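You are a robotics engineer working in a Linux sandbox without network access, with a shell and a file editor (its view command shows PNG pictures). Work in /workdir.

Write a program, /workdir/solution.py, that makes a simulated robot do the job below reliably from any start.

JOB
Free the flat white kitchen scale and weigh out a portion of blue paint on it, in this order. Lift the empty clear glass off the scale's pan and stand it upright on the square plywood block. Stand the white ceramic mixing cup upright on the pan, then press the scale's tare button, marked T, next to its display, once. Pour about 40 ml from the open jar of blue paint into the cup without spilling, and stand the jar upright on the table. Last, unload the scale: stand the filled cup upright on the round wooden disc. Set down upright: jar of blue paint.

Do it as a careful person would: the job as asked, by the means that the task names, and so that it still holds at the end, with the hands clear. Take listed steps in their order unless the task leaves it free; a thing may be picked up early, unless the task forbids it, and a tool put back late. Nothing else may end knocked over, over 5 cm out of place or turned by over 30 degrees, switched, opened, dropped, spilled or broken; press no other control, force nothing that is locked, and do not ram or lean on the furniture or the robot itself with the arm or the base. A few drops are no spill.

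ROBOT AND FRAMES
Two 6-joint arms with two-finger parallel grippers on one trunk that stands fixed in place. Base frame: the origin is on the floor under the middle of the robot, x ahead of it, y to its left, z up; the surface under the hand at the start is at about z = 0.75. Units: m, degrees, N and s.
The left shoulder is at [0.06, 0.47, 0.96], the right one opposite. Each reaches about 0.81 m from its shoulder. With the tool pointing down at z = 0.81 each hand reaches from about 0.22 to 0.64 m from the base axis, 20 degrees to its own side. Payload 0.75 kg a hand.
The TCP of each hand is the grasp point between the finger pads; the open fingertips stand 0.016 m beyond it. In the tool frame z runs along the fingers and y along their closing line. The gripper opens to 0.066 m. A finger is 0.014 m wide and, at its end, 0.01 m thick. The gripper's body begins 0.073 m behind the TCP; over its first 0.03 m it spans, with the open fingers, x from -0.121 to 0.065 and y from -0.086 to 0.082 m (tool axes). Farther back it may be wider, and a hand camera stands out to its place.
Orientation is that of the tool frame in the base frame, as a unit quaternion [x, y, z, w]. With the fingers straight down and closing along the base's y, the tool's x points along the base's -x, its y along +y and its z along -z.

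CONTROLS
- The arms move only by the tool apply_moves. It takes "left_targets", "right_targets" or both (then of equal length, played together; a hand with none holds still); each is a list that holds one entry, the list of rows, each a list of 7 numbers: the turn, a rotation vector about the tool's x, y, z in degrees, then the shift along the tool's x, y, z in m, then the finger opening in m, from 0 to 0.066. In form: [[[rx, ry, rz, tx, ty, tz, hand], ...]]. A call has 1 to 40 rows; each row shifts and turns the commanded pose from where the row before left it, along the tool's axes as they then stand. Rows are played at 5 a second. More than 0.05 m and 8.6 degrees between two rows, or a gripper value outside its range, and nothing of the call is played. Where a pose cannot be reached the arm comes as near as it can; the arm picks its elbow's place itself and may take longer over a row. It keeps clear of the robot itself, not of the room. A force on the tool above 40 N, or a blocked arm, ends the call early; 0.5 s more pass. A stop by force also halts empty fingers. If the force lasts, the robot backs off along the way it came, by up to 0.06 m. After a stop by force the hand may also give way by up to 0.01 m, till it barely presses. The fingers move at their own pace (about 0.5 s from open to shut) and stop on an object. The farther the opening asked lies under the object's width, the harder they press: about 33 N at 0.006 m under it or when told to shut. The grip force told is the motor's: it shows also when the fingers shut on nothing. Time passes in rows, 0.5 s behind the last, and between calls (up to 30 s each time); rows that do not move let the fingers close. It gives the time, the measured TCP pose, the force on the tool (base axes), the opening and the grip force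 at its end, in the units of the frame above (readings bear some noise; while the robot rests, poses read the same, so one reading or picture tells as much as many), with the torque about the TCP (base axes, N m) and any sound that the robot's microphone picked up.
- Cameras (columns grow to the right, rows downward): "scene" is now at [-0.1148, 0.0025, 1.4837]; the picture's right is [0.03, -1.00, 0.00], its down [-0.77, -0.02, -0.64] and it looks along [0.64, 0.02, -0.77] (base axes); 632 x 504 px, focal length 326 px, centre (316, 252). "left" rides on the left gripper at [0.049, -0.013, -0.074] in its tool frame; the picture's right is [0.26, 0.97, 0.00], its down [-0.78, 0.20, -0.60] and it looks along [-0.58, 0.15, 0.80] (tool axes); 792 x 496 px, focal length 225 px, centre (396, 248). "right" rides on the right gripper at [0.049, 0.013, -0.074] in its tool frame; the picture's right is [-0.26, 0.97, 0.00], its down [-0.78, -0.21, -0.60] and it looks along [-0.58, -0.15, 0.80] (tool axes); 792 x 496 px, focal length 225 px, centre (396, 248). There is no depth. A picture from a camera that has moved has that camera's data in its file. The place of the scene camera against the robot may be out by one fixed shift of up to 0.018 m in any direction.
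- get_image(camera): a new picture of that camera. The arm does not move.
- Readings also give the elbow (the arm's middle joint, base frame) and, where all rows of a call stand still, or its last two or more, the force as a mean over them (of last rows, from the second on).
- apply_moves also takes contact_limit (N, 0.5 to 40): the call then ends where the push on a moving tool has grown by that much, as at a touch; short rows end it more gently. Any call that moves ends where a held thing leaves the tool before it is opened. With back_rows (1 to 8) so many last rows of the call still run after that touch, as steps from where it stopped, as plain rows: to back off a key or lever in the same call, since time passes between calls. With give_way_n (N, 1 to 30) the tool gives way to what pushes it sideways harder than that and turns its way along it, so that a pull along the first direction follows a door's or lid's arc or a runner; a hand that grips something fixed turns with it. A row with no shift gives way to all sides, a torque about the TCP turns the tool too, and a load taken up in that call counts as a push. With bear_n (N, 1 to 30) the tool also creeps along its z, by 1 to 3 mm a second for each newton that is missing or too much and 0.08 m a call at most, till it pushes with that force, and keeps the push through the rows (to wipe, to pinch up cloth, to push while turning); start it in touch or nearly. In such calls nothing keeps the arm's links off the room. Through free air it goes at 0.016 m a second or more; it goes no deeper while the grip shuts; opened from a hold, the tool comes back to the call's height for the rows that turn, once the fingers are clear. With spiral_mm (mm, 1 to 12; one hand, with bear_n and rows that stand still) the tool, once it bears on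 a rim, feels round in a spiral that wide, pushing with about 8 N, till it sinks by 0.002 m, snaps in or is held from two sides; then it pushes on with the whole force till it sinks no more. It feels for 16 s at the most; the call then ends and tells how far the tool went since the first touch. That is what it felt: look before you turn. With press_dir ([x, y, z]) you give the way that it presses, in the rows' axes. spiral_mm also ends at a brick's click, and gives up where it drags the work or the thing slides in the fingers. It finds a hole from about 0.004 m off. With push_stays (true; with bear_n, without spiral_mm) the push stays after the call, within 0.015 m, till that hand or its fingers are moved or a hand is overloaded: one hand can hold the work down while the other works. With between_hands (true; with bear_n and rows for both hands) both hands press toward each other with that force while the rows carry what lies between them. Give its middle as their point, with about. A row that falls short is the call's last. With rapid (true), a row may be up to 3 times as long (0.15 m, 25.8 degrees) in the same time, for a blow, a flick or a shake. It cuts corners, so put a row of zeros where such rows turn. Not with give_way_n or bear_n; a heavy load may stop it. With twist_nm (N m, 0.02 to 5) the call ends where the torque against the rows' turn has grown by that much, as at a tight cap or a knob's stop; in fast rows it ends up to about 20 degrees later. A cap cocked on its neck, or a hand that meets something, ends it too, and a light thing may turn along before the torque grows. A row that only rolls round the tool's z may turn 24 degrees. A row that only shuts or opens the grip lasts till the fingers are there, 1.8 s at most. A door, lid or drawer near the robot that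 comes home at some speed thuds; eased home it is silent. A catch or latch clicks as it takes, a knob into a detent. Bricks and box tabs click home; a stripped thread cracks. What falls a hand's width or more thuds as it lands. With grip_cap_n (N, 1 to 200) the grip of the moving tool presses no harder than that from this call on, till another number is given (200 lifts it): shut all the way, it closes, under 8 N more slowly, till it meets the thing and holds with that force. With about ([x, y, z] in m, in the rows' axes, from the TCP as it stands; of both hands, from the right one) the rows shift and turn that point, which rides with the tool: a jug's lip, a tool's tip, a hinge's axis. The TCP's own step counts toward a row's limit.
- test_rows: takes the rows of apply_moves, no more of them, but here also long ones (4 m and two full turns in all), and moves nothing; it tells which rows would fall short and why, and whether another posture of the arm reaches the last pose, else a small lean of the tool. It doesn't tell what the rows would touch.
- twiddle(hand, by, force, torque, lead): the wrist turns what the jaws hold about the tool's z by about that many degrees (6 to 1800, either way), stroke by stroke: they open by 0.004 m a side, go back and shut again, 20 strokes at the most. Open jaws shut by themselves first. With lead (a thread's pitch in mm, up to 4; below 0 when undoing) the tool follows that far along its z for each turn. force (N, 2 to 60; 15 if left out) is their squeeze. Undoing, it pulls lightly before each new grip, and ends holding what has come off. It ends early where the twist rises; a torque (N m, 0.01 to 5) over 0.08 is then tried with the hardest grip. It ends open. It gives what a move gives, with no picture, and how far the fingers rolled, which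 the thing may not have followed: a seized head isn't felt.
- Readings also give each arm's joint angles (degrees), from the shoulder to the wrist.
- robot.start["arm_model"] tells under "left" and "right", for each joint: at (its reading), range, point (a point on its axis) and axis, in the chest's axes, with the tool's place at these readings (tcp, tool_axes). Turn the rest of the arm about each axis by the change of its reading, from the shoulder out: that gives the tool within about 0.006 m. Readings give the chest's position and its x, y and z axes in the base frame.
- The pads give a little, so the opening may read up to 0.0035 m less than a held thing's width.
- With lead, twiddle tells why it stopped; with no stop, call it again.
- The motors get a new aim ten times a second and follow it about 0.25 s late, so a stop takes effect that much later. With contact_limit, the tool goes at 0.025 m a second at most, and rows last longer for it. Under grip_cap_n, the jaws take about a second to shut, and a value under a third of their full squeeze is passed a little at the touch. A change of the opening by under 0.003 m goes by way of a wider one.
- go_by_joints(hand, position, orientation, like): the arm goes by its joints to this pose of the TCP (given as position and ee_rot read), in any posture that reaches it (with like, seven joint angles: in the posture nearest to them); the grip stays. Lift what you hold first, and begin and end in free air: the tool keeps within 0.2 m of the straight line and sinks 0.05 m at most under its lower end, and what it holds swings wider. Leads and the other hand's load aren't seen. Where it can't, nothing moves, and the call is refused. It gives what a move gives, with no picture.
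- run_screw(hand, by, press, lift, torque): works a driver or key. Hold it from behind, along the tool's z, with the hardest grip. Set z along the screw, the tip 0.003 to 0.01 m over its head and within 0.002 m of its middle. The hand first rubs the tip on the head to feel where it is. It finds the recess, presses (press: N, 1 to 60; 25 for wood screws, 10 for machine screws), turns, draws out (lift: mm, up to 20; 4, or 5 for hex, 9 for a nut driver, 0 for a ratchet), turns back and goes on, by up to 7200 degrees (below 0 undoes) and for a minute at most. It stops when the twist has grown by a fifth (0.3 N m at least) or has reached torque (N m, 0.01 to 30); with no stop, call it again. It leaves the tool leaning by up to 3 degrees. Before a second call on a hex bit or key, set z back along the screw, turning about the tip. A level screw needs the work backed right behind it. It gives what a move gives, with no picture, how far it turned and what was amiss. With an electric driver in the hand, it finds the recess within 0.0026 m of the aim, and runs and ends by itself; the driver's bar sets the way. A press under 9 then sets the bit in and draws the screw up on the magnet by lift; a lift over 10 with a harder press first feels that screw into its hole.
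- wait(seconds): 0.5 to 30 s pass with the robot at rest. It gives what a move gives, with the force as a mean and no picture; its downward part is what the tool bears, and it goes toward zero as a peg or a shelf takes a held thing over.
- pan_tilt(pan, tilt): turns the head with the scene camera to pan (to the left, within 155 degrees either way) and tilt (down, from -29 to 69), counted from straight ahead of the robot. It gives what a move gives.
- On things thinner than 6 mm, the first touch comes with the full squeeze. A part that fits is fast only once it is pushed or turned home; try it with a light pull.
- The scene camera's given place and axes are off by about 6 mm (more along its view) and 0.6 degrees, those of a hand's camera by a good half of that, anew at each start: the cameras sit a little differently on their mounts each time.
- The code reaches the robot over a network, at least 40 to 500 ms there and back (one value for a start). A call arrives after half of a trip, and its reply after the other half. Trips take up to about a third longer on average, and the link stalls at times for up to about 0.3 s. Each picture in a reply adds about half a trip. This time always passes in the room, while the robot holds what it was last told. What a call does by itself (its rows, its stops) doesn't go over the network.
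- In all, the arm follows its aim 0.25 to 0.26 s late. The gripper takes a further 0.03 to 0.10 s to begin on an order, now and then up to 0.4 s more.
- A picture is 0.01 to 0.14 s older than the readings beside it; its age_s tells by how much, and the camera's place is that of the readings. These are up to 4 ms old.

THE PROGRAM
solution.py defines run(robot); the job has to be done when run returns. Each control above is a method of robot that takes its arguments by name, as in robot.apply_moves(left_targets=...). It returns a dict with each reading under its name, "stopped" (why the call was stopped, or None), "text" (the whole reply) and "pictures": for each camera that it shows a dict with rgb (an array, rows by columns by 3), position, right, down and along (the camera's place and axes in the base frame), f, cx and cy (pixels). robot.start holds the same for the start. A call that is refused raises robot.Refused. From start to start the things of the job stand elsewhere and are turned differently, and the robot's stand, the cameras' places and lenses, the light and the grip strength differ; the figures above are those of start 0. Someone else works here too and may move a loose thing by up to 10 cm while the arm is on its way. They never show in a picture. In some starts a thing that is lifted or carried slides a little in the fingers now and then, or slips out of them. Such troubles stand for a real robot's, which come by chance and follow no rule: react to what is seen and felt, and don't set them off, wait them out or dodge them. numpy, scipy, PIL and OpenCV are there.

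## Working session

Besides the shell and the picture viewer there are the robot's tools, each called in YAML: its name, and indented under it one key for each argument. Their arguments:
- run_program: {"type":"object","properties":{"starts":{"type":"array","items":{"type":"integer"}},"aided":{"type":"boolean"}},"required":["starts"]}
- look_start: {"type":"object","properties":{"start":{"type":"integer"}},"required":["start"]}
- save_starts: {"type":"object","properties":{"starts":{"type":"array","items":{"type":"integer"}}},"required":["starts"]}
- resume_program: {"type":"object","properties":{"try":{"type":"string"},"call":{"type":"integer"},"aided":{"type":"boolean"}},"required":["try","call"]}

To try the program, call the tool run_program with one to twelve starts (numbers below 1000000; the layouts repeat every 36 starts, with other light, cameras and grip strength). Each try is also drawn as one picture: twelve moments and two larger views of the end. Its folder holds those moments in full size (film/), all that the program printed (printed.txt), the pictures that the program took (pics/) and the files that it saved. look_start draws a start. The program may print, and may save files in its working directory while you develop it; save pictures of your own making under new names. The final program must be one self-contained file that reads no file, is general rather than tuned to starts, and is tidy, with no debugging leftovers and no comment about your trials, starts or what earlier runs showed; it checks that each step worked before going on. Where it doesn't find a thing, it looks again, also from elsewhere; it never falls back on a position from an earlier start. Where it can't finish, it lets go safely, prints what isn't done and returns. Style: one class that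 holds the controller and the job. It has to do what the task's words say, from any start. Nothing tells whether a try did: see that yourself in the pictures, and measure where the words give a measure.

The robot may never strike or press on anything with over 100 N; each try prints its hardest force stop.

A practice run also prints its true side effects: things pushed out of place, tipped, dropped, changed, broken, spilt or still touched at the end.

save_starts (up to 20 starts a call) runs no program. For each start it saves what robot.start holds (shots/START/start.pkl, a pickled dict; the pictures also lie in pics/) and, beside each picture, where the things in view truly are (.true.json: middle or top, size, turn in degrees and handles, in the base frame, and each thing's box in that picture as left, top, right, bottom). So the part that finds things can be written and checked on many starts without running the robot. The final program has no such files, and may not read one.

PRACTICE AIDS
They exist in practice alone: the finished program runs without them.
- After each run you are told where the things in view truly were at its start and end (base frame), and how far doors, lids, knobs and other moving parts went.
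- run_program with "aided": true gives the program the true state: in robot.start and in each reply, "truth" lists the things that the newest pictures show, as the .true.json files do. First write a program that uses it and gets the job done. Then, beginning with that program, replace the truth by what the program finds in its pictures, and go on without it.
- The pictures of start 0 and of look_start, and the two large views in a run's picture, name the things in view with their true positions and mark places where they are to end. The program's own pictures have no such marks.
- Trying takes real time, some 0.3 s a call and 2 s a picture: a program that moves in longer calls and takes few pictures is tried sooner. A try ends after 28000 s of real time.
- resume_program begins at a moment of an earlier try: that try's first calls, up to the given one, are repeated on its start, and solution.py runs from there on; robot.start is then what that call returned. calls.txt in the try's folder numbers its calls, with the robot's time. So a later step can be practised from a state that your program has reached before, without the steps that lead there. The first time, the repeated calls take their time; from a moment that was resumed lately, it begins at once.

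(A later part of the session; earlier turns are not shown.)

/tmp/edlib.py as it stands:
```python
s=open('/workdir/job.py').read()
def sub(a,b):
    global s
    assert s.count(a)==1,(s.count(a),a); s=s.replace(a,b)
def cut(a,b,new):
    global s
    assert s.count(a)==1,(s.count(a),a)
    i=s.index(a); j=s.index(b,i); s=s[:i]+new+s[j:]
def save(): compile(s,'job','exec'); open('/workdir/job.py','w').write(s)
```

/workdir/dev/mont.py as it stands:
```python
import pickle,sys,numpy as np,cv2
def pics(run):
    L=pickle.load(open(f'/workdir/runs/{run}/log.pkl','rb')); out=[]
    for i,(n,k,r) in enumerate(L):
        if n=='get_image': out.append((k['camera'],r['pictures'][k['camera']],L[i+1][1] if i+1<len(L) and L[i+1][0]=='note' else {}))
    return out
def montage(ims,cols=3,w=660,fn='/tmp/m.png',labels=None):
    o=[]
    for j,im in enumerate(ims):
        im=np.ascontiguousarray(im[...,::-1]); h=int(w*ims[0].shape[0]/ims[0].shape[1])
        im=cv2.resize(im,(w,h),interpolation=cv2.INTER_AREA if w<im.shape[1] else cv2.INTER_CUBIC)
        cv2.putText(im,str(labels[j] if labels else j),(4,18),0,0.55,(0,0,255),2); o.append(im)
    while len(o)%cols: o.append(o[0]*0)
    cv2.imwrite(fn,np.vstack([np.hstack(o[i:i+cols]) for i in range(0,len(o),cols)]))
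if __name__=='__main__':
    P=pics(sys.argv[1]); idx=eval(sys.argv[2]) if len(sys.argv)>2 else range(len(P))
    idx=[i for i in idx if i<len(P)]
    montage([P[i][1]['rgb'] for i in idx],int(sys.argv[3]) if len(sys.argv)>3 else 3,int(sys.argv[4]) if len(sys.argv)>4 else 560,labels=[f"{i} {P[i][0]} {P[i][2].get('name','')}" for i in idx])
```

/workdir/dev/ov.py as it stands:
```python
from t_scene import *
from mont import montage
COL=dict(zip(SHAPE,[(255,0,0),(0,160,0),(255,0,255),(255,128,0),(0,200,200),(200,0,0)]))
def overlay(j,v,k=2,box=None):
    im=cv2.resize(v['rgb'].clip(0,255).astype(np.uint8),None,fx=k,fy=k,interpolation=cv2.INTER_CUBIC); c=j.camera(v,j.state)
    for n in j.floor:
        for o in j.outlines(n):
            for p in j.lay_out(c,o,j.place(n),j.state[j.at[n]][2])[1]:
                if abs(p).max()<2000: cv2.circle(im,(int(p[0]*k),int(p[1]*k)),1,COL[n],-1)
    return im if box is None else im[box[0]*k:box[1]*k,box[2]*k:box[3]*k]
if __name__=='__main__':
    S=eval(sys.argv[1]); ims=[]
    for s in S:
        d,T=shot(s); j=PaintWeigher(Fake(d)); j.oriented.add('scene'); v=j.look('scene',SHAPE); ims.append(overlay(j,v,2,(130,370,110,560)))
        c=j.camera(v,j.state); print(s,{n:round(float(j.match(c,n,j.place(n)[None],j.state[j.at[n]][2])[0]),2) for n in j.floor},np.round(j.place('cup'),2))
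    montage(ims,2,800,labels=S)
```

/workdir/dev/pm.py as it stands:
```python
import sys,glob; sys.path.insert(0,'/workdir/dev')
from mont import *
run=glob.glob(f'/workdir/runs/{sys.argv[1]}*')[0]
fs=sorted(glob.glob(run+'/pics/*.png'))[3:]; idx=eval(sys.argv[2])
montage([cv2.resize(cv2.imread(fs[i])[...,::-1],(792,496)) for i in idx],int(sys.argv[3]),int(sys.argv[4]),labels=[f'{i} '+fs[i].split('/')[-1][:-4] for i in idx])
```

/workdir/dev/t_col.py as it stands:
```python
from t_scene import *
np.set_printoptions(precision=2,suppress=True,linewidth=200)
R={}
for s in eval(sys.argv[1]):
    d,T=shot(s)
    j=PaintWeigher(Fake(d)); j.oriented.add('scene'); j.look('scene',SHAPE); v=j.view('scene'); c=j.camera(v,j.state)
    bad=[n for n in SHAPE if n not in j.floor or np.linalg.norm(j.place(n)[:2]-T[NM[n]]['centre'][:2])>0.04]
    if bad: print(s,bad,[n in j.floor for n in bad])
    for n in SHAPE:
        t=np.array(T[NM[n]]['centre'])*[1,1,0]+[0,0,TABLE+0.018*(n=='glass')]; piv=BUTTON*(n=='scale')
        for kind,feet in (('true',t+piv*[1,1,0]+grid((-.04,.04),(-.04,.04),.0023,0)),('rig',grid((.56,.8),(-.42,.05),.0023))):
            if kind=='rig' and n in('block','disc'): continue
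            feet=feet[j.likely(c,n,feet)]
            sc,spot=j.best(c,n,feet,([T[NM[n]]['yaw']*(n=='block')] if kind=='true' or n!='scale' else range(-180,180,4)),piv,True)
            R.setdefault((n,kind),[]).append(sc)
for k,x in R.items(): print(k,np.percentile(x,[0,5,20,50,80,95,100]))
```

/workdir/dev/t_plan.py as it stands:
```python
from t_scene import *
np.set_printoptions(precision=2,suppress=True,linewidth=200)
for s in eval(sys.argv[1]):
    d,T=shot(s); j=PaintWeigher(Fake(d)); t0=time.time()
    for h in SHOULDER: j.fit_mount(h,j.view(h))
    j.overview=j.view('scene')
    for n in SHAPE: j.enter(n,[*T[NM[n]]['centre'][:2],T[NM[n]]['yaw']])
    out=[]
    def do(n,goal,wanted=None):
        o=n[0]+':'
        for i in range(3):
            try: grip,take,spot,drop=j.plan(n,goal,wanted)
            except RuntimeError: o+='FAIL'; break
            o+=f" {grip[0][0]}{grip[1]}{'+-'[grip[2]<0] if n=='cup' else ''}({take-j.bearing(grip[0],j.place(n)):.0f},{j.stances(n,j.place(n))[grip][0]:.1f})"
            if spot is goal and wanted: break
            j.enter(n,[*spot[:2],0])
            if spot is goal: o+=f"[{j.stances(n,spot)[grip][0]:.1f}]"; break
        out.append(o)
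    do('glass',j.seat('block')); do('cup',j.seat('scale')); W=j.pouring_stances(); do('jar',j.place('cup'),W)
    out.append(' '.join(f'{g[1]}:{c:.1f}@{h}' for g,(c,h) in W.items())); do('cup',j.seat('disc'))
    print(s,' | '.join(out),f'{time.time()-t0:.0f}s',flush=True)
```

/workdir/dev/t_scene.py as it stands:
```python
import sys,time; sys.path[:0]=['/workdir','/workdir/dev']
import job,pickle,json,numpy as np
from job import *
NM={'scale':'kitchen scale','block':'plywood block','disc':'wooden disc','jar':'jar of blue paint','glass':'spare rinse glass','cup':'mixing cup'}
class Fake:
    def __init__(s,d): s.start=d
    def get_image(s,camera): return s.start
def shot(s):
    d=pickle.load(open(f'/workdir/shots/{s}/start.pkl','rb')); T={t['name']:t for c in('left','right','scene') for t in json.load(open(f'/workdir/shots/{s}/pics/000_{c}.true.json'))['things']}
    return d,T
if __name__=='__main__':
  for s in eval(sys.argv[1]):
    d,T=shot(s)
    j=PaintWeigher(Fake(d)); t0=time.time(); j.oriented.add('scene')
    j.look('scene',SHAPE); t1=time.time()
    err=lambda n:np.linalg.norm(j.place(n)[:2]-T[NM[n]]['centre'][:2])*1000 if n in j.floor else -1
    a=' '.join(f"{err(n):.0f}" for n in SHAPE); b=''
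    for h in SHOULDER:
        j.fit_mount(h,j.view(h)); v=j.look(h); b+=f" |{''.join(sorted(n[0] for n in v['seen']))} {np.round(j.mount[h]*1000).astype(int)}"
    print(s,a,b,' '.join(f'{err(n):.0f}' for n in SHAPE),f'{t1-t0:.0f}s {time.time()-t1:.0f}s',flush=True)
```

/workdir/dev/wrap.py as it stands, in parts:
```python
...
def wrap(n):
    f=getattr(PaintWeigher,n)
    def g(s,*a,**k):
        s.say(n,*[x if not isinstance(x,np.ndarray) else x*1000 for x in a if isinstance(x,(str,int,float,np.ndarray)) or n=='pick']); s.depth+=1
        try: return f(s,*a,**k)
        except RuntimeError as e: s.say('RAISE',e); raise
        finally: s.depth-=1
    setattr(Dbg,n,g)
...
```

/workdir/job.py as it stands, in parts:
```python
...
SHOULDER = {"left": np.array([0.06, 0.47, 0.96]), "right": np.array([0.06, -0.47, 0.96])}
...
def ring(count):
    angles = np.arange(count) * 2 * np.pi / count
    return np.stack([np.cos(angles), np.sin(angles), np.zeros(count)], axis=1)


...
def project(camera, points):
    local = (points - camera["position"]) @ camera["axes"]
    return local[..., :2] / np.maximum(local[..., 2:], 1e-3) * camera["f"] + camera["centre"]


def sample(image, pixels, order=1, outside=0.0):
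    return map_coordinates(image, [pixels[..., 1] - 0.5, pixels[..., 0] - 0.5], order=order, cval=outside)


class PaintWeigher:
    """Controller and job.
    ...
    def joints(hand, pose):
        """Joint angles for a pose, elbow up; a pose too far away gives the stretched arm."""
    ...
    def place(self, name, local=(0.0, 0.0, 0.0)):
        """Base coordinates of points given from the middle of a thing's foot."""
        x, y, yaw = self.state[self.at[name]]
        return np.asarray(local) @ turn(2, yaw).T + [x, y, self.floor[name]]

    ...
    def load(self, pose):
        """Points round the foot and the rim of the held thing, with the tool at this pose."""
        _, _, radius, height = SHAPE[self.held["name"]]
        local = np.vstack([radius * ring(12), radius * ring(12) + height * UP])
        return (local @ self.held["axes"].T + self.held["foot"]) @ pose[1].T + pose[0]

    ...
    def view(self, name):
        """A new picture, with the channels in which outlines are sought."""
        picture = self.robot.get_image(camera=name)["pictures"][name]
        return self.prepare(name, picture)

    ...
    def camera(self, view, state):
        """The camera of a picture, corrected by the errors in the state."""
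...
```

```bash
cd /workdir; awk '$1>=53' runs/011_start21/mylog.txt | grep -v "park" | cut -c1-170 | sed 's/  */ /g' | awk '$1<=172'
```

```text
 53 121 mv l 15 [443.7 152.5 930.4] lag [0.4 2.8 3.4] F [-17.3 13.4 -4.2] w 3.2 cup off [ 4.7 -1.5 -2.5] tilt 4 
 54 121 look left block[0. 0.1]e[-3.3 -1.5] disc[-0.4 -0.1]e[-3.9 4.9] glass[-0.2 0.2]e[-3.7 0.1] q [-0.4 0.3 -0.5 2.3 2.6 6. ]
 55 121 look scene scale[ 0.2 -0.5]e[-4.1 1.6] block[-0.3 -0.5]e[-3.5 -1.9] disc[ 0.4 -0. ]e[-3.5 4.9] jar[0.2 0. ]e[-2.9 0.1] glass[-0.9 -0.8]e[-4.5 -0.7] q 
 56 126 mv l 9 [419.8 186.6 842.5] lag [ -2.8 0.9 -13. ] F [ 17. -12.4 -5.8] w 3.2 cup off [ 5.9 -1.1 -4.1] tilt 4 
 56 126 feel_down left 2.0 0.008
 57 127 mv l 2 [423.6 188.7 838.4] lag [ -2.3 0.8 -12.7] F [ 16.8 -11.7 -5.4] w 3.2 cup off [ 4.8 -1.3 -3.8] tilt 3 
 58 128 mv l 3 [424.5 188.4 837.9] lag [ -1.4 0.5 -10.2] F [14.3 -9. -3. ] w 3.2 cup off [ 5.8 -0.9 -4.2] tilt 3 
 59 130 mv l 3 [424.5 188.4 836.8] lag [-0.7 0.1 -8.3] F [13.5 -8. -2.8] w 3.2 cup off [ 5.8 -0.8 -4. ] tilt 3 
 60 131 mv l 3 [423.5 189. 834.5] lag [-1. 0.4 -7.6] F [12.2 -7.9 -1.7] w 3.2 cup off [ 5.8 -0.3 -3.7] tilt 3 
 61 132 mv l 3 [424. 188.8 834.3] lag [-0.5 0.2 -4.8] F [10.1 -8.1 -0.7] w 3.2 cup off [ 5.3 -1.1 -3.4] tilt 4 
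 62 134 mv l 3 [424.4 188.6 833.8] lag [-0.1 0. -2.3] F [ 9.1 -5.7 -0.3] w 3.2 cup off [ 5.9 -0.8 -3.9] tilt 4 
 63 135 mv l 3 [424.9 188.5 832.9] lag [ 0.4 -0.1 -0.2] F [ 7.4 -5.8 1.5] w 3.2 cup off [ 5.4 -0.6 -4. ] tilt 4 
 63 135 release
 64 136 TRUE cup moved [ 9. 2. -15.] tilt 0
 64 136 mv l 2 [425. 188.6 832.8] lag [ 0.5 0. -0.3] F [ 6.6 -4.4 0.7] w 36.3 
 65 138 mv l 5 [419.6 192.6 847. ] lag [ -5.7 2.5 -16.1] F [-2.4 0.3 -9.8] w 36.3 
 66 140 mv l 7 [441.5 154.8 929.5] lag [0.6 3. 2. ] F [-15.5 11.5 -3.4] w 36.3 
 67 140 look left scale[ 0.3 -0.2]e[-3.8 1.4] block[ 0.1 -0.2]e[-3.5 -2.1] jar[-0.2 -0. ]e[-3.1 0.1] glass[ 0. -0.1]e[-4.5 -0.8] cup[12.1 4.6]e[-1.7 2.7] q [-0.5
 67 140 tare
 68 143 mv l 7 [428.4 29.5 874.7] lag [0. 2.8 1.5] F [-19.1 24.5 -2.7] w 65.8 
 69 143 look left scale[-0.1 0. ]e[-3.9 1.4] block[-0. -0.1]e[-3.5 -2.2] jar[-0.2 0.5]e[-3.3 0.7] q [-0.5 0.3 -0.5 2.3 2.6 6. ]
 70 146 mv l 6 [460.4 49.5 840. ] lag [ 0.3 -0.4 4.3] F [-2.4 1.1 4.1] w 65.8 
 71 146 look left scale[0.1 0. ]e[-3.8 1.5] block[-0.1 -0. ]e[-3.6 -2.3] jar[-0.2 0.2]e[-3.5 0.9] q [-0.5 0.3 -0.5 2.3 2.6 6. ]
 72 148 mv l 2 [460.6 49.8 839.1] lag [ 0.5 -0.1 3.4] F [ 0.6 -1.6 4.2] w 0.2 
 72 148 feel_down left 4.5 0.01
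 73 149 mv l 4 [460.3 52.2 812. ] lag [ 0.7 -0.9 3.7] F [-2.7 0.6 4.5] w 0.2 
 74 151 mv l 3 [460.5 52. 809.8] lag [ 0.9 -1.1 4.5] F [ 4.8 -6. 4.4] w 0.2 
 75 152 mv l 3 [460.2 52.2 807.6] lag [ 0.6 -0.9 5.3] F [0.1 0.1 5.2] w 0.2 
 76 153 mv l 3 [460.9 52.2 804.8] lag [ 1.3 -0.9 5.5] F [-1.9 1.7 3.5] w 0.2 
 77 154 mv l 3 [461.1 51.9 802.4] lag [ 1.5 -1.2 6.1] F [ 1.3 -0.2 4.9] w 0.2 
 78 156 mv l 3 [460.8 52.6 798.8] lag [ 1.8 -1.1 5.5] F [ 4.6 -5.9 5.1] w 0.2 
 79 157 mv l 3 [461. 52.3 796.9] lag [ 2. -1.4 6.6] F [ 4.1 -4.4 5. ] w 0.2 
 80 158 mv l 3 [461.2 52.7 794.2] lag [ 2.2 -1. 6.9] F [ 4.4 -3.8 5.3] w 0.2 
 81 160 mv l 3 [461.1 52.5 791.5] lag [ 2.1 -1.2 7.2] F [ 4.9 -4.4 5.1] w 0.2 
 82 161 TRUE button 0.001
 82 161 mv l 3 [460.1 53.5 786.9] lag [ 1.1 -0.2 5.6] F [-13.9 12.9 5.7] w 0.2 
 83 162 TRUE button 0.002
 83 162 mv l 3 [460.6 53.3 785.5] lag [ 1.6 -0.4 7.2] F [-6.1 5.8 8.9] w 0.2 
 84 164 TRUE button 0.002
 84 164 mv l 3 [460.7 53.3 785.4] lag [ 1.7 -0.4 10.1] F [ 1. -0.1 12.7] w 0.2 
 85 165 mv l 5 [454.7 59.2 801.4] lag [ -5.3 6.3 -26.3] F [ 0.1 1.2 -9. ] w 0.2 
 86 167 mv l 6 [426.6 33.1 848.1] lag [ -1.8 5.8 -25.3] F [-0.7 2.3 -9.3] w 65.9 
 87 167 look left scale[-0. -0.1]e[-3.9 1.3] block[ 0.1 -0. ]e[-3.4 -2.3] jar[0.1 0.1]e[-3.4 1. ] q [-0.5 0.3 -0.5 2.3 2.5 6. ]
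 87 167 DISPLAY 0
 87 167 pour
 87 167 pick jar ('left', 30, 1) -91.78487880383338
 88 172 mv l 13 [388.5 19.6 901.2] lag [ -0.4 0. -17.3] F [ 16.4 -16.9 -2.8] w 65.9 
 89 172 look left scale[0. 0.1]e[-3.8 1.4] block[-0. -0.1]e[-3.4 -2.4] jar[-0.1 -0.2]e[-3.5 0.8] q [-0.5 0.3 -0.5 2.3 2.5 6. ]
 90 175 mv l 7 [393.4 8.7 869.7] lag [3. 1.1 6.2] F [ 2.3 -0.7 5.4] w 65.9 
 91 176 mv l 4 [389.6 8.6 845.4] lag [2.6 2. 5.5] F [-2.1 4.5 4. ] w 65.9 
 92 176 look left scale[-0.1 0.1]e[-3.9 1.5] block[-0.1 0.1]e[-3.5 -2.3] jar[0.1 0.1]e[-3.4 0.9] q [-0.5 0.3 -0.5 2.3 2.5 6. ]
 93 178 mv l 2 [387.8 8.3 835.3] lag [0.5 4.3 3.2] F [-11.6 14.2 3.4] w 65.9 
 94 179 mv l 2 [390.7 5.2 836.7] lag [1.3 3.6 2.4] F [-13. 14.6 3.3] w 65.9 
 95 181 mv l 4 [389.7 -0. 812.5] lag [0.9 4.1 2.7] F [-10. 13.3 4.1] w 65.9 
 96 182 mv l 3 [390.2 -5.8 793. ] lag [0.8 3.8 2.9] F [-11. 13.3 6.5] w 65.9 
 97 184 mv l 2 [390.7 -7.5 792.7] lag [1.3 2.1 2.6] F [-11.6 14.2 4.7] w 52.5 
 98 186 mv l 7 [384.6 -0.9 813.3] lag [ -4.7 5.4 -24.8] F [ 3.4 -5.7 -10.4] w 52.5 jar off [3.4 0.2 0.4] tilt 2 
 99 188 mv l 9 [388.8 18.8 898.2] lag [ -0.1 -0.4 -20.4] F [ 14.1 -14.4 -6.9] w 52.5 jar off [ 3.7 0.6 -0.2] tilt 2 
100 196 mv l 33 [381.6 164.4 954.5] lag [ -0.9 2.4 -14.4] F [ -0.4 1.7 -10.5] w 52.5 jar off [ 3. -1.8 -0.4] tilt 3 
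101 196 look left scale[0.3 0.1]e[-3.6 1.6] disc[3.3 2.5]e[-0.4 7.1] cup[-1.7 -0.1]e[-3.6 2.7] q [-0.4 0.3 -0.5 2.3 2.6 6.1]
102 198 mv l 7 [385.4 161.5 892.1] lag [ 1.4 -2.3 7. ] F [ 1.1 -2.9 5.5] w 52.5 jar off [ 3.2 -1.6 -0.9] tilt 1 
103 205 mv r 27 [363.4 13.3 928.3] lag [-0.5 -3.7 2.6] F [-13.3 -14.9 -1. ] w 66.1 
104 205 look right scale[0.1 0.9]e[-3.5 2.5] cup[0.2 0. ]e[-3.5 2.7] q [-0.1 -0.3 -0.1 1.5 0. 0.5]
104 205 DISPLAY 0
105 205 look right scale[1.1 0.8]e[-2.4 3.3] disc[-5. 1.9]e[-5.6 9.5] cup[1. 0.5]e[-2.5 3.2] q [-0.1 -0.3 0. 1.5 -0.3 0.5]
105 205 DISPLAY 0
106 209 mv l 7 [379.2 164.6 873.8] lag [-1.1 1.8 2.3] F [-11.3 12.3 -1.5] w 52.5 jar off [ 1.6 -3.5 0.4] tilt 12 
107 211 mv l 7 [380.8 159.6 878.7] lag [-0.5 1.2 1.2] F [-12.8 12. -1.5] w 52.5 jar off [ 1.2 -3. 0.9] tilt 24 
108 214 mv l 7 [379.5 158.5 881.3] lag [-0.8 0.2 2. ] F [-11.7 8.8 -0.9] w 52.4 jar off [ 1.2 -3. 1.9] tilt 36 
109 214 look right scale[0.1 0.1]e[-2.3 3.4] disc[-0. 0.7]e[-5.6 10.2] cup[ 0.2 -0.1]e[-2.3 3.1] q [-0. -0.2 0. 1.4 -0.4 0.5]
109 214 DISPLAY 0
110 216 mv l 3 [380. 159.3 880.2] lag [-0.7 0.4 2. ] F [-14.7 11.4 -2.2] w 52.4 jar off [ 1.1 -4. 1.6] tilt 39 
111 216 look right scale[-0.1 0.1]e[-2.4 3.5] disc[0.1 0.3]e[-5.5 10.5] cup[ 0. -0.2]e[-2.3 2.8] q [-0. -0.2 -0. 1.4 -0.4 0.5]
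111 216 DISPLAY 0
112 219 mv l 3 [380.2 159.6 877.1] lag [-0.6 1.3 1.9] F [-14.6 11. -2.2] w 52.4 jar off [ 1.4 -3.3 2.6] tilt 42 
113 219 look right scale[-0.1 -0. ]e[-2.5 3.5] disc[ 0. -0.]e[-5.5 10.4] cup[-0.1 -0.2]e[-2.4 2.6] q [-0. -0.2 -0. 1.4 -0.4 0.5]
113 219 DISPLAY 0
114 221 mv l 3 [380.4 157.8 875. ] lag [-0.4 0.6 2.2] F [-16.3 11.6 -1.7] w 52.4 jar off [ 1.7 -3.5 2.4] tilt 45 
115 221 look right scale[ 0. -0.1]e[-2.4 3.4] cup[-0. -0.1]e[-2.4 2.5] q [-0. -0.2 -0. 1.4 -0.4 0.5]
115 221 DISPLAY 0
116 224 mv l 3 [379.8 157.7 872.6] lag [-1.1 -0.1 2.3] F [-15.5 12.2 -1.3] w 52.4 jar off [ 1.8 -3.4 2.5] tilt 48 
117 224 look right scale[-0. 0.]e[-2.5 3.4] cup[-0. 0.1]e[-2.4 2.6] q [-0. -0.2 -0. 1.4 -0.4 0.5]
117 224 DISPLAY 0
118 226 mv l 3 [382.4 159.4 870.7] lag [0.5 0.9 2.4] F [-15.3 9.4 -0.9] w 52.4 jar off [ 1.7 -4.1 2. ] tilt 51 
119 226 look right scale[ 0.1 -0.1]e[-2.3 3.3] cup[ 0.1 -0.1]e[-2.3 2.6] q [-0. -0.2 -0. 1.3 -0.4 0.5]
119 226 DISPLAY 0
120 229 mv l 3 [381.1 158.3 869.1] lag [0.4 0.9 2.4] F [-17. 11.4 -1. ] w 52.4 jar off [ 2.3 -4. 2.3] tilt 54 
121 229 look right scale[0. 0.]e[-2.3 3.3] cup[-0. -0.1]e[-2.4 2.4] q [ 0. -0.2 -0. 1.3 -0.4 0.5]
121 229 DISPLAY 5
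122 231 mv l 3 [381.1 157.8 868.2] lag [-0.2 0.5 2.8] F [-15.7 9.4 -0.3] w 52.4 jar off [ 2.6 -3.6 2.8] tilt 57 
123 231 look right scale[0.1 0.1]e[-2.2 3.5] cup[-0. -0.1]e[-2.4 2.3] q [ 0. -0.2 -0. 1.3 -0.4 0.5]
123 231 DISPLAY 12
124 234 mv l 3 [381.7 158.8 866.5] lag [-0.7 1.2 2.6] F [-18. 10.9 0.2] w 52.4 jar off [ 2.3 -3.7 3. ] tilt 60 
125 234 look right scale[-0. -0.1]e[-2.3 3.4] cup[-0.1 -0.1]e[-2.5 2.2] q [ 0. -0.2 -0.1 1.3 -0.4 0.5]
125 234 DISPLAY 20
126 236 mv l 3 [382.7 157.8 866. ] lag [-0.5 1.1 2.8] F [-18.3 12. 0. ] w 52.5 jar off [ 2.5 -3.6 3.3] tilt 62 
127 236 look right scale[-0.1 -0. ]e[-2.4 3.4] cup[-0.2 -0.1]e[-2.6 2.1] q [ 0. -0.2 -0.1 1.3 -0.4 0.5]
127 236 DISPLAY 27
128 239 mv l 2 [383.1 157. 864.8] lag [-0.1 0.1 2.2] F [-16.7 10.3 -0.8] w 52.5 jar off [ 2.2 -3.9 3.3] tilt 63 
129 239 look right scale[ 0. -0.]e[-2.4 3.4] cup[-0.1 -0.1]e[-2.8 2. ] q [ 0. -0.2 -0.1 1.3 -0.4 0.5]
129 239 DISPLAY 34
130 241 mv l 2 [382.7 157.8 864.5] lag [-0.2 0.1 1.5] F [-20. 11.5 0.3] w 52.5 jar off [ 2.7 -3.6 3.5] tilt 64 
131 241 look right scale[ 0. -0.]e[-2.3 3.4] cup[-0. -0.1]e[-2.8 1.9] q [ 0. -0.2 -0.1 1.3 -0.4 0.5]
131 241 DISPLAY 38
132 243 mv l 2 [383.3 157.5 865.5] lag [ 0.2 -0.1 2.1] F [-13.2 7.1 -0.4] w 52.5 jar off [ 3.1 -3.3 2.4] tilt 65 
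133 243 look right scale[0. 0.2]e[-2.3 3.5] cup[ 0.1 -0. ]e[-2.7 1.8] q [ 0. -0.2 -0.1 1.3 -0.4 0.5]
133 243 DISPLAY 40
134 247 mv l 7 [381. 158.9 879.4] lag [ 1.3 1.3 -11.5] F [ 17.6 -13.8 -4.2] w 52.5 jar off [ 1.9 -3.9 1.8] tilt 44 
135 249 mv l 6 [380.7 159.1 883.6] lag [ 0.6 0.5 -10.8] F [ 14. -14.1 -3.4] w 52.5 jar off [ 0.9 -4. 0.7] tilt 23 
136 251 mv l 6 [384.1 164. 875.7] lag [ 0.5 2.6 -9.7] F [ 10.8 -14.2 -5.5] w 52.5 jar off [ 1.3 -3.8 -0.4] tilt 3 
137 251 look right scale[ 0. -0.]e[-2.3 3.5] disc[ 0.1 -0.1]e[-5.9 8.4] cup[-0. -0.]e[-2.7 1.8] q [ 0.1 -0.2 -0.1 1.2 -0.4 0.5]
137 251 DISPLAY 44
138 258 mv r 27 [ 300.4 -504.6 1017.6] lag [ 2.8 0.1 -2.8] F [13.1 -0.1 3.3] w 66.1 
139 258 look scene scale[ 0.7 -0.2]e[-1.5 3.3] block[0.7 0.2]e[-0.5 -0.7] disc[4.4 0.4]e[-1.6 8.7] glass[0.3 0.3]e[-1.8 0.8] q 
139 258 set_aside
139 258 put [370. -40. 750.] -82.7069610040798
140 266 mv l 34 [370. -17.2 919.1] lag [0.5 2.5 0.5] F [-11.5 16.8 -3. ] w 52.3 jar off [ 0.6 -0.9 -0.8] tilt 1 
141 268 mv l 9 [374.5 -42.3 837.7] lag [ 1. 5.4 -0.1] F [-11.2 15.7 2.9] w 52.3 jar off [ 0.6 -1. -0.5] tilt 0 
141 268 feel_down left 2.0 0.008
142 270 mv l 3 [375.5 -45.7 818.7] lag [2. 4.6 1.4] F [-8.8 13.4 4.1] w 52.3 jar off [-0. -1.2 -0.5] tilt 0 
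143 271 mv l 3 [375.2 -47.8 817.2] lag [2.3 2.1 2.9] F [-3.4 6.2 2.9] w 52.3 jar off [ 0.3 -1. -1. ] tilt 1 
144 272 mv l 3 [375.5 -48.6 817. ] lag [ 3. -0.5 5.7] F [ 1.8 -3.4 4.6] w 52.3 jar off [ 0.1 -1.1 -0.7] tilt 1 
145 274 mv l 3 [374. -47. 813.3] lag [ 2.1 -1.2 5. ] F [ 2.5 -4. 4.3] w 52.3 jar off [ 0.7 -0.6 -1.1] tilt 1 
146 275 mv l 3 [374.1 -46. 811.5] lag [ 1.7 -1.6 6.2] F [ 2.7 -3.9 4.3] w 52.3 jar off [ 0.7 -0.5 -0.3] tilt 1 
147 276 mv l 3 [374.6 -45.1 808.5] lag [ 1.7 -1.6 6.2] F [ 1.8 -2.9 5.3] w 52.3 jar off [ 0.3 -0.3 -0.3] tilt 1 
148 278 mv l 3 [374.6 -44.3 804.9] lag [ 1.7 -0.8 5.6] F [ 0.4 -2.1 4.1] w 52.3 jar off [ 0.4 -1. -0.8] tilt 1 
149 279 mv l 3 [374.9 -44.2 801.8] lag [ 2. -0.7 5.5] F [ 0.7 -1.5 4.1] w 52.3 jar off [ 0.2 -1.1 -0.7] tilt 1 
150 280 mv l 3 [374.9 -44. 798.3] lag [ 2. -0.5 5. ] F [ 0.5 -1. 4.3] w 52.3 jar off [ 0.3 -1.2 -0.2] tilt 1 
151 282 mv l 3 [374.1 -43.3 794.1] lag [1.2 0.2 3.8] F [-6.1 7.5 5.8] w 52.3 jar off [ 0.2 -0.9 -1.1] tilt 1 
152 283 mv l 3 [375.1 -44.5 794.2] lag [ 2.2 -1. 6.9] F [-3.1 2.7 7.4] w 52.3 jar off [ 0.2 -0.6 -1.1] tilt 1 
153 284 mv l 3 [375.6 -45.1 794. ] lag [ 2.7 -1.6 9.7] F [ 2.2 -2.4 8.5] w 52.3 jar off [ 0.9 -0.8 -0.9] tilt 1 
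153 284 release
154 286 mv l 2 [375.3 -43.7 789.4] lag [ 2.4 -0.2 5.1] F [ 1.4 -1.2 4.4] w 65.7 
155 288 mv l 6 [371.8 -35. 798.6] lag [ 0.1 2.1 -19.2] F [ 11.5 -16.8 -9.8] w 65.7 
156 290 mv l 9 [368.2 -15.9 896.9] lag [ -1.3 0.2 -21. ] F [ 4.6 -8. -8.4] w 65.7 
157 290 look left block[-0. 0.]e[-0.5 -0.7] jar[0.3 1.8]e[-0.4 1.8] q [-0.1 0.4 -0.6 2.3 2.6 6.1]
157 290 find jar
158 297 mv l 28 [ 313.2 545.2 1018.2] lag [ 4.8 0. -1.4] F [13.6 3.6 3. ] w 65.7 
159 297 look scene scale[ 0. -0.2]e[-1.6 3.2] block[ 0.1 -0. ]e[-0.4 -0.7] disc[0.2 0.3]e[-1.5 9. ] jar[-0.1 0. ]e[-0.4 1.8] glass[-0.2 -0. ]e[-2. 0.8] cup[-1.
159 297 pick cup ('left', 0, -1) -40.19030398992238
160 303 mv l 23 [429.3 127.8 927.7] lag [1.6 3.6 2.7] F [-15.2 16.7 -3.4] w 36.0 
161 303 look left scale[-0.1 0.2]e[-1.7 3.4] block[-0.1 0.5]e[-0.5 -0.2] disc[-2. -1.3]e[-3.5 7.7] jar[-0.4 -0. ]e[-0.8 1.8] cup[ 0.7 -0.5]e[-2.2 4.5] q [-0.2 
162 306 mv l 8 [384.3 135.4 853. ] lag [ 1.8 2.2 -11.2] F [ 13.5 -15.7 -3.5] w 36.0 
163 308 mv l 3 [384.3 135.4 866.4] lag [ 2. 0.9 -11.9] F [ 13.7 -15.7 -3.1] w 36.0 
164 308 look left scale[ 0.1 -0. ]e[-1.6 3.4] disc[1.4 1.4]e[-2.1 9.1] cup[-0.2 -0.2]e[-2.4 4.4] q [-0.2 0.4 -0.6 2.4 2.7 6. ]
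165 310 mv l 2 [382.9 137.3 861.3] lag [ 0.7 0.6 -9.3] F [ 10.5 -14.4 -2.4] w 36.0 
166 311 mv l 4 [388.3 136.2 850.3] lag [ 3.4 -2.6 8.1] F [ 1.4 -3.7 6.3] w 36.0 
167 313 mv l 5 [386.9 142.6 812. ] lag [ 3.6 -0.7 7.1] F [ 0.3 -1.6 5.2] w 36.0 
168 314 mv l 2 [387.1 142.8 811.8] lag [ 3.8 -0.5 6.9] F [-0.1 -1.4 9.1] w 4.7 
169 316 mv l 8 [384.3 146.4 840.4] lag [ -2.3 6.1 -17.5] F [ -1.2 0.5 -10.5] w 3.8 cup off [ 2.3 -5.4 -0.6] tilt 4 
170 319 mv l 9 [426.6 124.3 925.7] lag [-1.6 0.3 1.1] F [-16.2 15.7 -5.1] w 3.8 cup off [ 2.1 -6.3 -0.3] tilt 4 
170 319 put [492.9 447.1 759. ] -3.0296349512975533 disc
171 324 mv l 21 [538.7 415.2 900.1] lag [ 0.6 -3. -15.5] F [23.6 -4.9 -2.5] w 3.8 cup off [ 6.1 -8.6 -0.6] tilt 4 
172 324 look left disc[-0.6 -1.2]e[-2.6 7.9] q [-0.2 0.4 -0.7 2.4 2.7 6. ]
```

```bash
cd /workdir
cat > dev/fric.py <<'E'
import sys,pickle,glob; sys.path[:0]=['/workdir','/workdir/dev']
from job import *
np.set_printoptions(precision=2,suppress=True,linewidth=200)
for run in sys.argv[1:]:
  L,C=pickle.load(open(glob.glob(f'/workdir/runs/{run}*')[0]+'/log.pkl','rb'))
  for H in SHOULDER:
    prev=None; D=[]
    for n,h,c,r in C:
        if h!=H: continue
        P=(np.array(r[h+'_position']),Rotation.from_quat(r[h+'_ee_rot']).as_matrix()); q=PaintWeigher.joints(h,P); qc=PaintWeigher.joints(h,c)
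        if prev is not None: D.append(np.r_[q-prev,qc-q,q,r[h+'_grasp_force']>5,n])
        prev=q
    D=np.array(D); print(run,H,len(D))
    for i in range(6):
        o=f' J{i+1}'
        for sg in (1,-1):
            for lo,hi in ((0.3,2.5),(2.5,200)):
                m=(sg*D[:,i]>lo)&(sg*D[:,i]<hi)
                if m.sum()>1: o+=f" | {'+-'[sg<0]}{lo} n{m.sum()} {np.percentile(D[m,6+i],[10,50,90])}"
        print(o)
E
python3 dev/fric.py 011; awk '$1>172' runs/011_start21/mylog.txt | grep -v park | cut -c1-150 | sed 's/  */ /g' | tail -12
```

```text
011 left 141
 J1 | +0.3 n22 [0.02 0.16 0.23] | +2.5 n12 [-0.06  0.11  0.24] | -0.3 n15 [-0.34 -0.22 -0.12] | -2.5 n12 [-0.28 -0.18 -0.04]
 J2 | +0.3 n36 [0.14 0.35 0.63] | +2.5 n23 [0.13 0.5  0.72] | -0.3 n12 [-2.44 -2.06 -1.16] | -2.5 n18 [-2.4  -1.91 -1.23]
 J3 | +0.3 n23 [0.34 0.65 1.09] | +2.5 n17 [0.31 0.69 1.04] | -0.3 n26 [-0.46 -0.15  0.13] | -2.5 n15 [-0.54 -0.12  0.09]
 J4 | +0.3 n13 [-0.94 -0.21  0.68] | +2.5 n16 [-0.82 -0.12  0.35] | -0.3 n37 [-1.46 -0.59  0.13] | -2.5 n12 [-1.24 -0.48  0.16]
 J5 | +0.3 n12 [-0.51 -0.15  0.03] | +2.5 n30 [-0.41 -0.11  0.15] | -0.3 n38 [-0.79 -0.48 -0.05] | -2.5 n27 [-0.87 -0.6  -0.28]
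 J6 | +0.3 n37 [-0.17  0.34  1.2 ] | +2.5 n17 [-0.3   0.26  0.79] | -0.3 n11 [-0.43 -0.05  0.37] | -2.5 n23 [-0.74 -0.18  0.37]
011 right 4
 J1 | +2.5 n2 [0.07 0.09 0.11] | -2.5 n2 [0.59 0.66 0.73]
 J2 | +2.5 n2 [0.44 0.63 0.81] | -2.5 n2 [-0.87 -0.87 -0.86]
 J3 | +2.5 n2 [0.19 0.19 0.19] | -2.5 n2 [-0.8  -0.43 -0.05]
 J4 | +2.5 n2 [-0.85 -0.35  0.14] | -2.5 n2 [-0.95 -0.52 -0.09]
 J5 | -2.5 n2 [0.09 0.13 0.16]
 J6 | +2.5 n2 [0.12 0.59 1.06] | -2.5 n2 [-0.02  0.4   0.83]
185 343 mv l 3 [495. 405.2 805.7] lag [ 4. -2.5 7.2] F [ 0.2 -0.7 7.6] w 3.8 cup off [ 5.3 -8.4 0.3] tilt 4 
186 344 mv l 3 [495.7 405.2 805.1] lag [ 4.7 -2.5 9.6] F [-0.2 -0.9 10.2] w 3.7 cup off [ 5.7 -8.4 -0.1] tilt 4 
186 344 release
187 345 TRUE cup moved [ 0. -2. -1.] tilt 0
187 345 mv l 2 [494.9 405.6 801.1] lag [ 3.9 -2.1 5.6] F [-0.5 -0.8 4.7] w 36.0 
188 347 mv l 6 [485.9 405.6 814.8] lag [ -5.6 0.9 -14.4] F [-1.7 0.3 -9.1] w 36.0 
189 350 mv l 9 [532.8 415.2 902.9] lag [ -2.7 -1.8 -13.3] F [-5.6 0.2 -7.2] w 36.0 
190 350 look left cup[ 2.4 -3.1]e[-3. 7.3] q [-0.2 0.4 -0.7 2.4 2.7 6. ]
190 350 check
190 350 find glass cup jar block disc
191 354 mv l 13 [ 311.6 544.2 1016.1] lag [ 3.9 -0.4 -2.6] F [13.9 4. 3.3] w 36.0 
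192 354 look scene scale[-0.3 0.1]e[-1.6 3. ] block[-0.1 -0.1]e[-0.1 -0.5] disc[1. 0.6]e[-2.6 8.5] jar[-0.1 0. ]e[-0.5 1.5] glass[-0.3 0. 
```

```bash
cd /workdir; cat > dev/rp.py <<'E'
import sys,pickle,glob,copy; sys.path[:0]=['/workdir','/workdir/dev']
from ov import *
class Rp:
    def __init__(s,l): s.l=l; s.start=l['snap']['reply']
    def get_image(s,camera): p=s.l['pic']; return {'pictures':{camera:dict(p,rgb=cv2.imdecode(p['rgb'],1))}}
def logs(run): return pickle.load(open(glob.glob(f'/workdir/runs/{run}*')[0]+'/log.pkl','rb'))
def restore(l,post=False):
    j=PaintWeigher(Rp(l))
    for k,v in copy.deepcopy(l['snap']).items(): setattr(j,k,v)
    if post: j.state,j.floor=l['post'][0].copy(),dict(l['post'][1])
    return j
def byn(run): return {l['n']:l for l in logs(run)[0]}
if __name__=='__main__':
    L=byn(sys.argv[1]); N=eval(sys.argv[2]); ims=[]; box=eval(sys.argv[5]) if len(sys.argv)>5 else None
    for n in N:
        j=restore(L[n],True); im=overlay(j,j.view(L[n]['eye']),2,box); ims.append(im if box else cv2.resize(im,(1584,992)))
    montage(ims,int(sys.argv[3]),int(sys.argv[4]),labels=[f"{n} {L[n]['eye']} {sorted(L[n]['seen'])}" for n in N])
E
python3 dev/rp.py 011 "[89,92,157,161,164,127]" 3 520 "(0,280,250,560)"
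```

```text
(no output)
```

View /tmp/m.png

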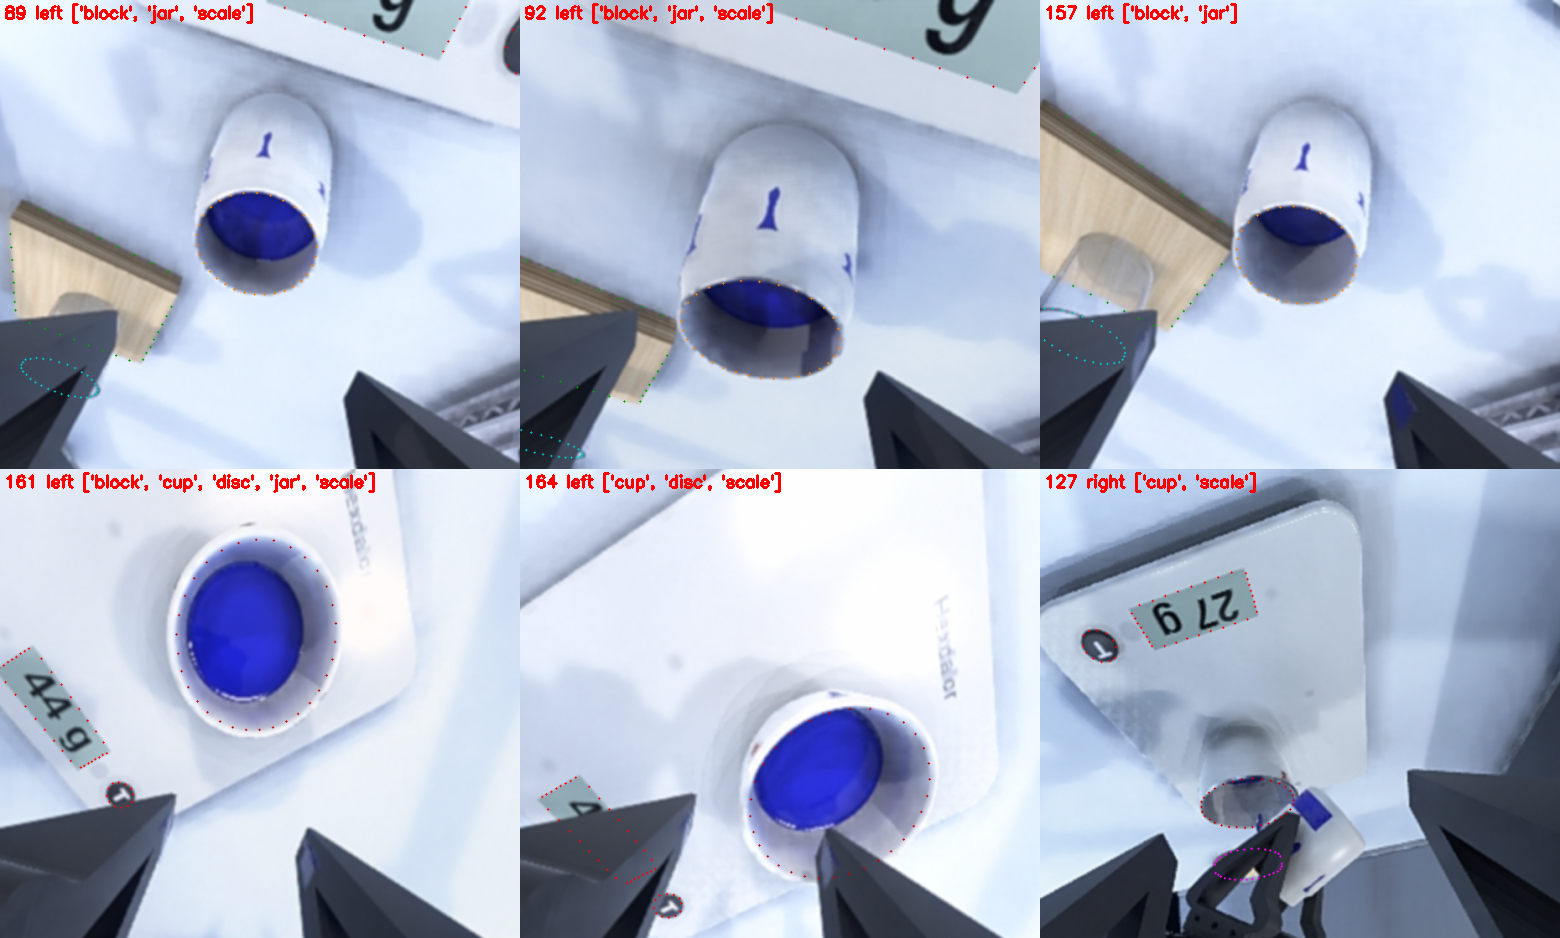

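```bash
cd /workdir; python3 - <<'E'
import sys; sys.path.insert(0,'/workdir/dev')
from rp import *
L=byn('011'); ims=[]; N=[119,121,123,127,131,133,137]
for n in N: ims.append(cv2.imdecode(L[n]['pic']['rgb'],1)[150:270,340:470][::-1,::-1])
ims.append(cv2.imdecode(L[157]['pic']['rgb'],1)[150:280,350:490]); N.append(157)
montage(ims,4,390,labels=N)
E
```

```text
(no output)
```

View /tmp/m.png

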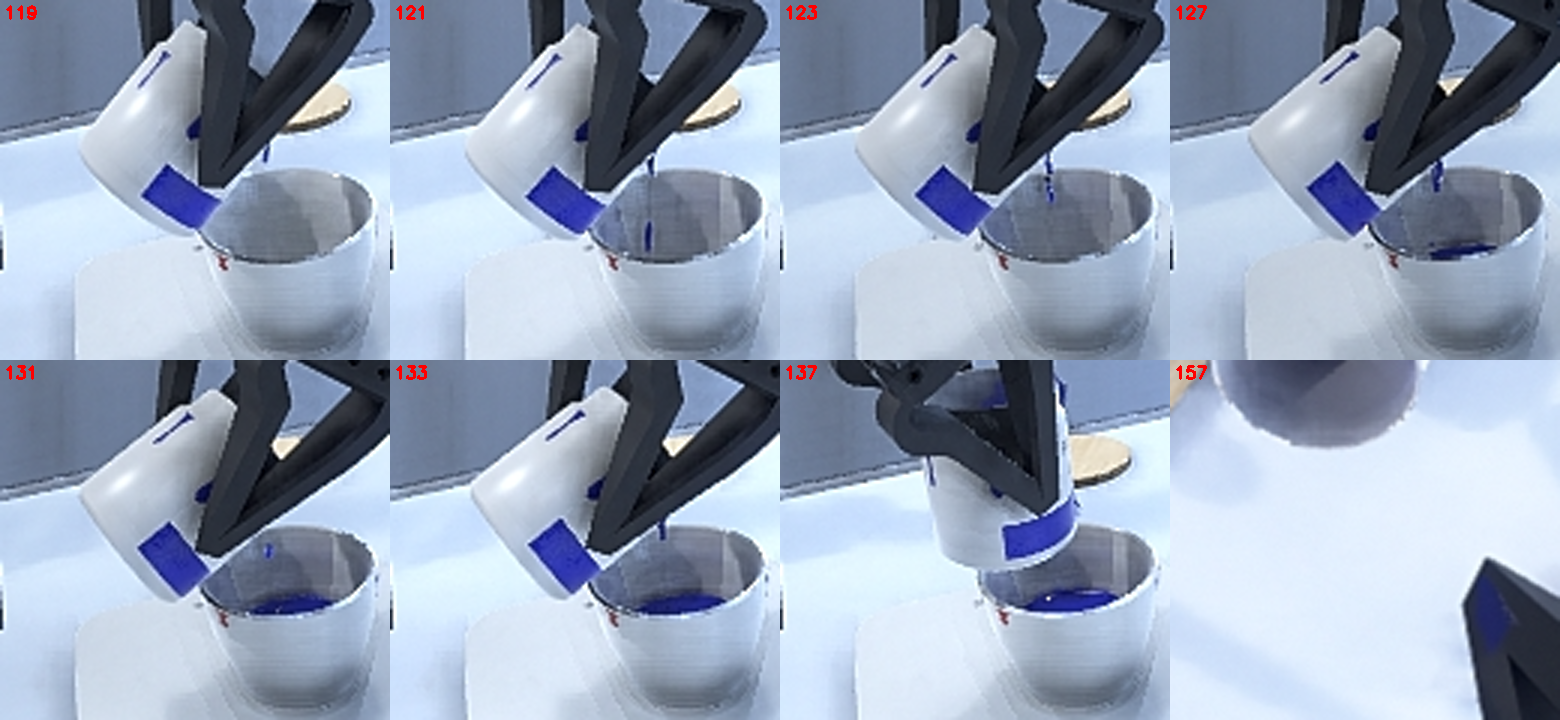

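```bash
cd /workdir; cat > dev/level.py <<'E'
from rp import *
from scipy.optimize import least_squares
def edge(l,name):
    j=restore(l,True); v=j.view(l['eye']); c=j.camera(v,j.state); rgb=v['rgb']; foot=j.place(name)
    b=np.log(rgb[...,2]+8)-np.log(rgb[...,1]+8); m=(b>0.7).astype(np.uint8)
    mouth=project(c,foot+SHAPE[name][3]*UP+(MOUTH[name]-0.002)*ring(40)); ins=np.zeros_like(m); cv2.fillConvexPoly(ins,mouth.astype(np.int32),1)
    big=cv2.resize(b,None,fx=4,fy=4,interpolation=cv2.INTER_LINEAR); P=np.vstack([k[:,0] for k in cv2.findContours((big>0.62).astype(np.uint8),cv2.RETR_LIST,cv2.CHAIN_APPROX_NONE)[0] if len(k)>200]); P=(P+0.5)/4
    P=P[(sample(ins,P,0)>0)&(sample(v['hidden'],P,0)==0)]
    rays=np.c_[(P-c['centre'])/c['f'],np.ones(len(P))]@c['axes'].T
    return c['position']-foot,rays
def fit(E,r=None):
    def res(x):
        return np.concatenate([np.linalg.norm((o+d*((x[0]-o[2])/d[:,2:]))[:,:2],axis=1)-(r or x[1]) for o,d in E])*1000
    s=least_squares(res,[0.03,0.025],loss='soft_l1',f_scale=0.3,x_scale=0.001); return np.round(s.x*1000,1),round(np.median(abs(s.fun)),2)
if __name__=='__main__':
  L=byn(sys.argv[1])
  for name,N in eval(sys.argv[2]):
    E=[edge(L[n],name) for n in N]; print(name,N,'free',fit(E),[(r,fit(E,r)[0][0]) for r in (0.0245,0.0255,0.0265)] if name=='jar' else '')
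E
cd dev; python3 level.py 011 "[('jar',[89]),('jar',[92]),('jar',[89,92]),('jar',[157]),('jar',[161]),('cup',[161]),('cup',[164]),('cup',[161,164]),('cup',[190])]" 2>&1 | tail -12
```

```text
jar [89] free (array([37.3, 26.4]), np.float64(0.12)) [(0.0245, np.float64(39.8)), (0.0255, np.float64(38.5)), (0.0265, np.float64(37.1))]
jar [92] free (array([37.9, 26.1]), np.float64(0.12)) [(0.0245, np.float64(73.7)), (0.0255, np.float64(74.5)), (0.0265, np.float64(75.3))]
jar [89, 92] free (array([38.1, 25.9]), np.float64(0.11)) [(0.0245, np.float64(74.9)), (0.0255, np.float64(38.4)), (0.0265, np.float64(37.5))]
jar [157] free (array([26.3, 22.9]), np.float64(0.46)) [(0.0245, np.float64(24.3)), (0.0255, np.float64(23.1)), (0.0265, np.float64(21.9))]
jar [161] free (array([21.5, 26.5]), np.float64(0.44)) [(0.0245, np.float64(23.7)), (0.0255, np.float64(22.6)), (0.0265, np.float64(21.5))]
cup [161] free (array([20.9, 28.3]), np.float64(0.15)) 
cup [164] free (array([23.2, 27.9]), np.float64(0.31)) 
cup [161, 164] free (array([22.2, 28.2]), np.float64(0.35)) 
cup [190] free (array([21.7, 27.9]), np.float64(0.7)) 
```

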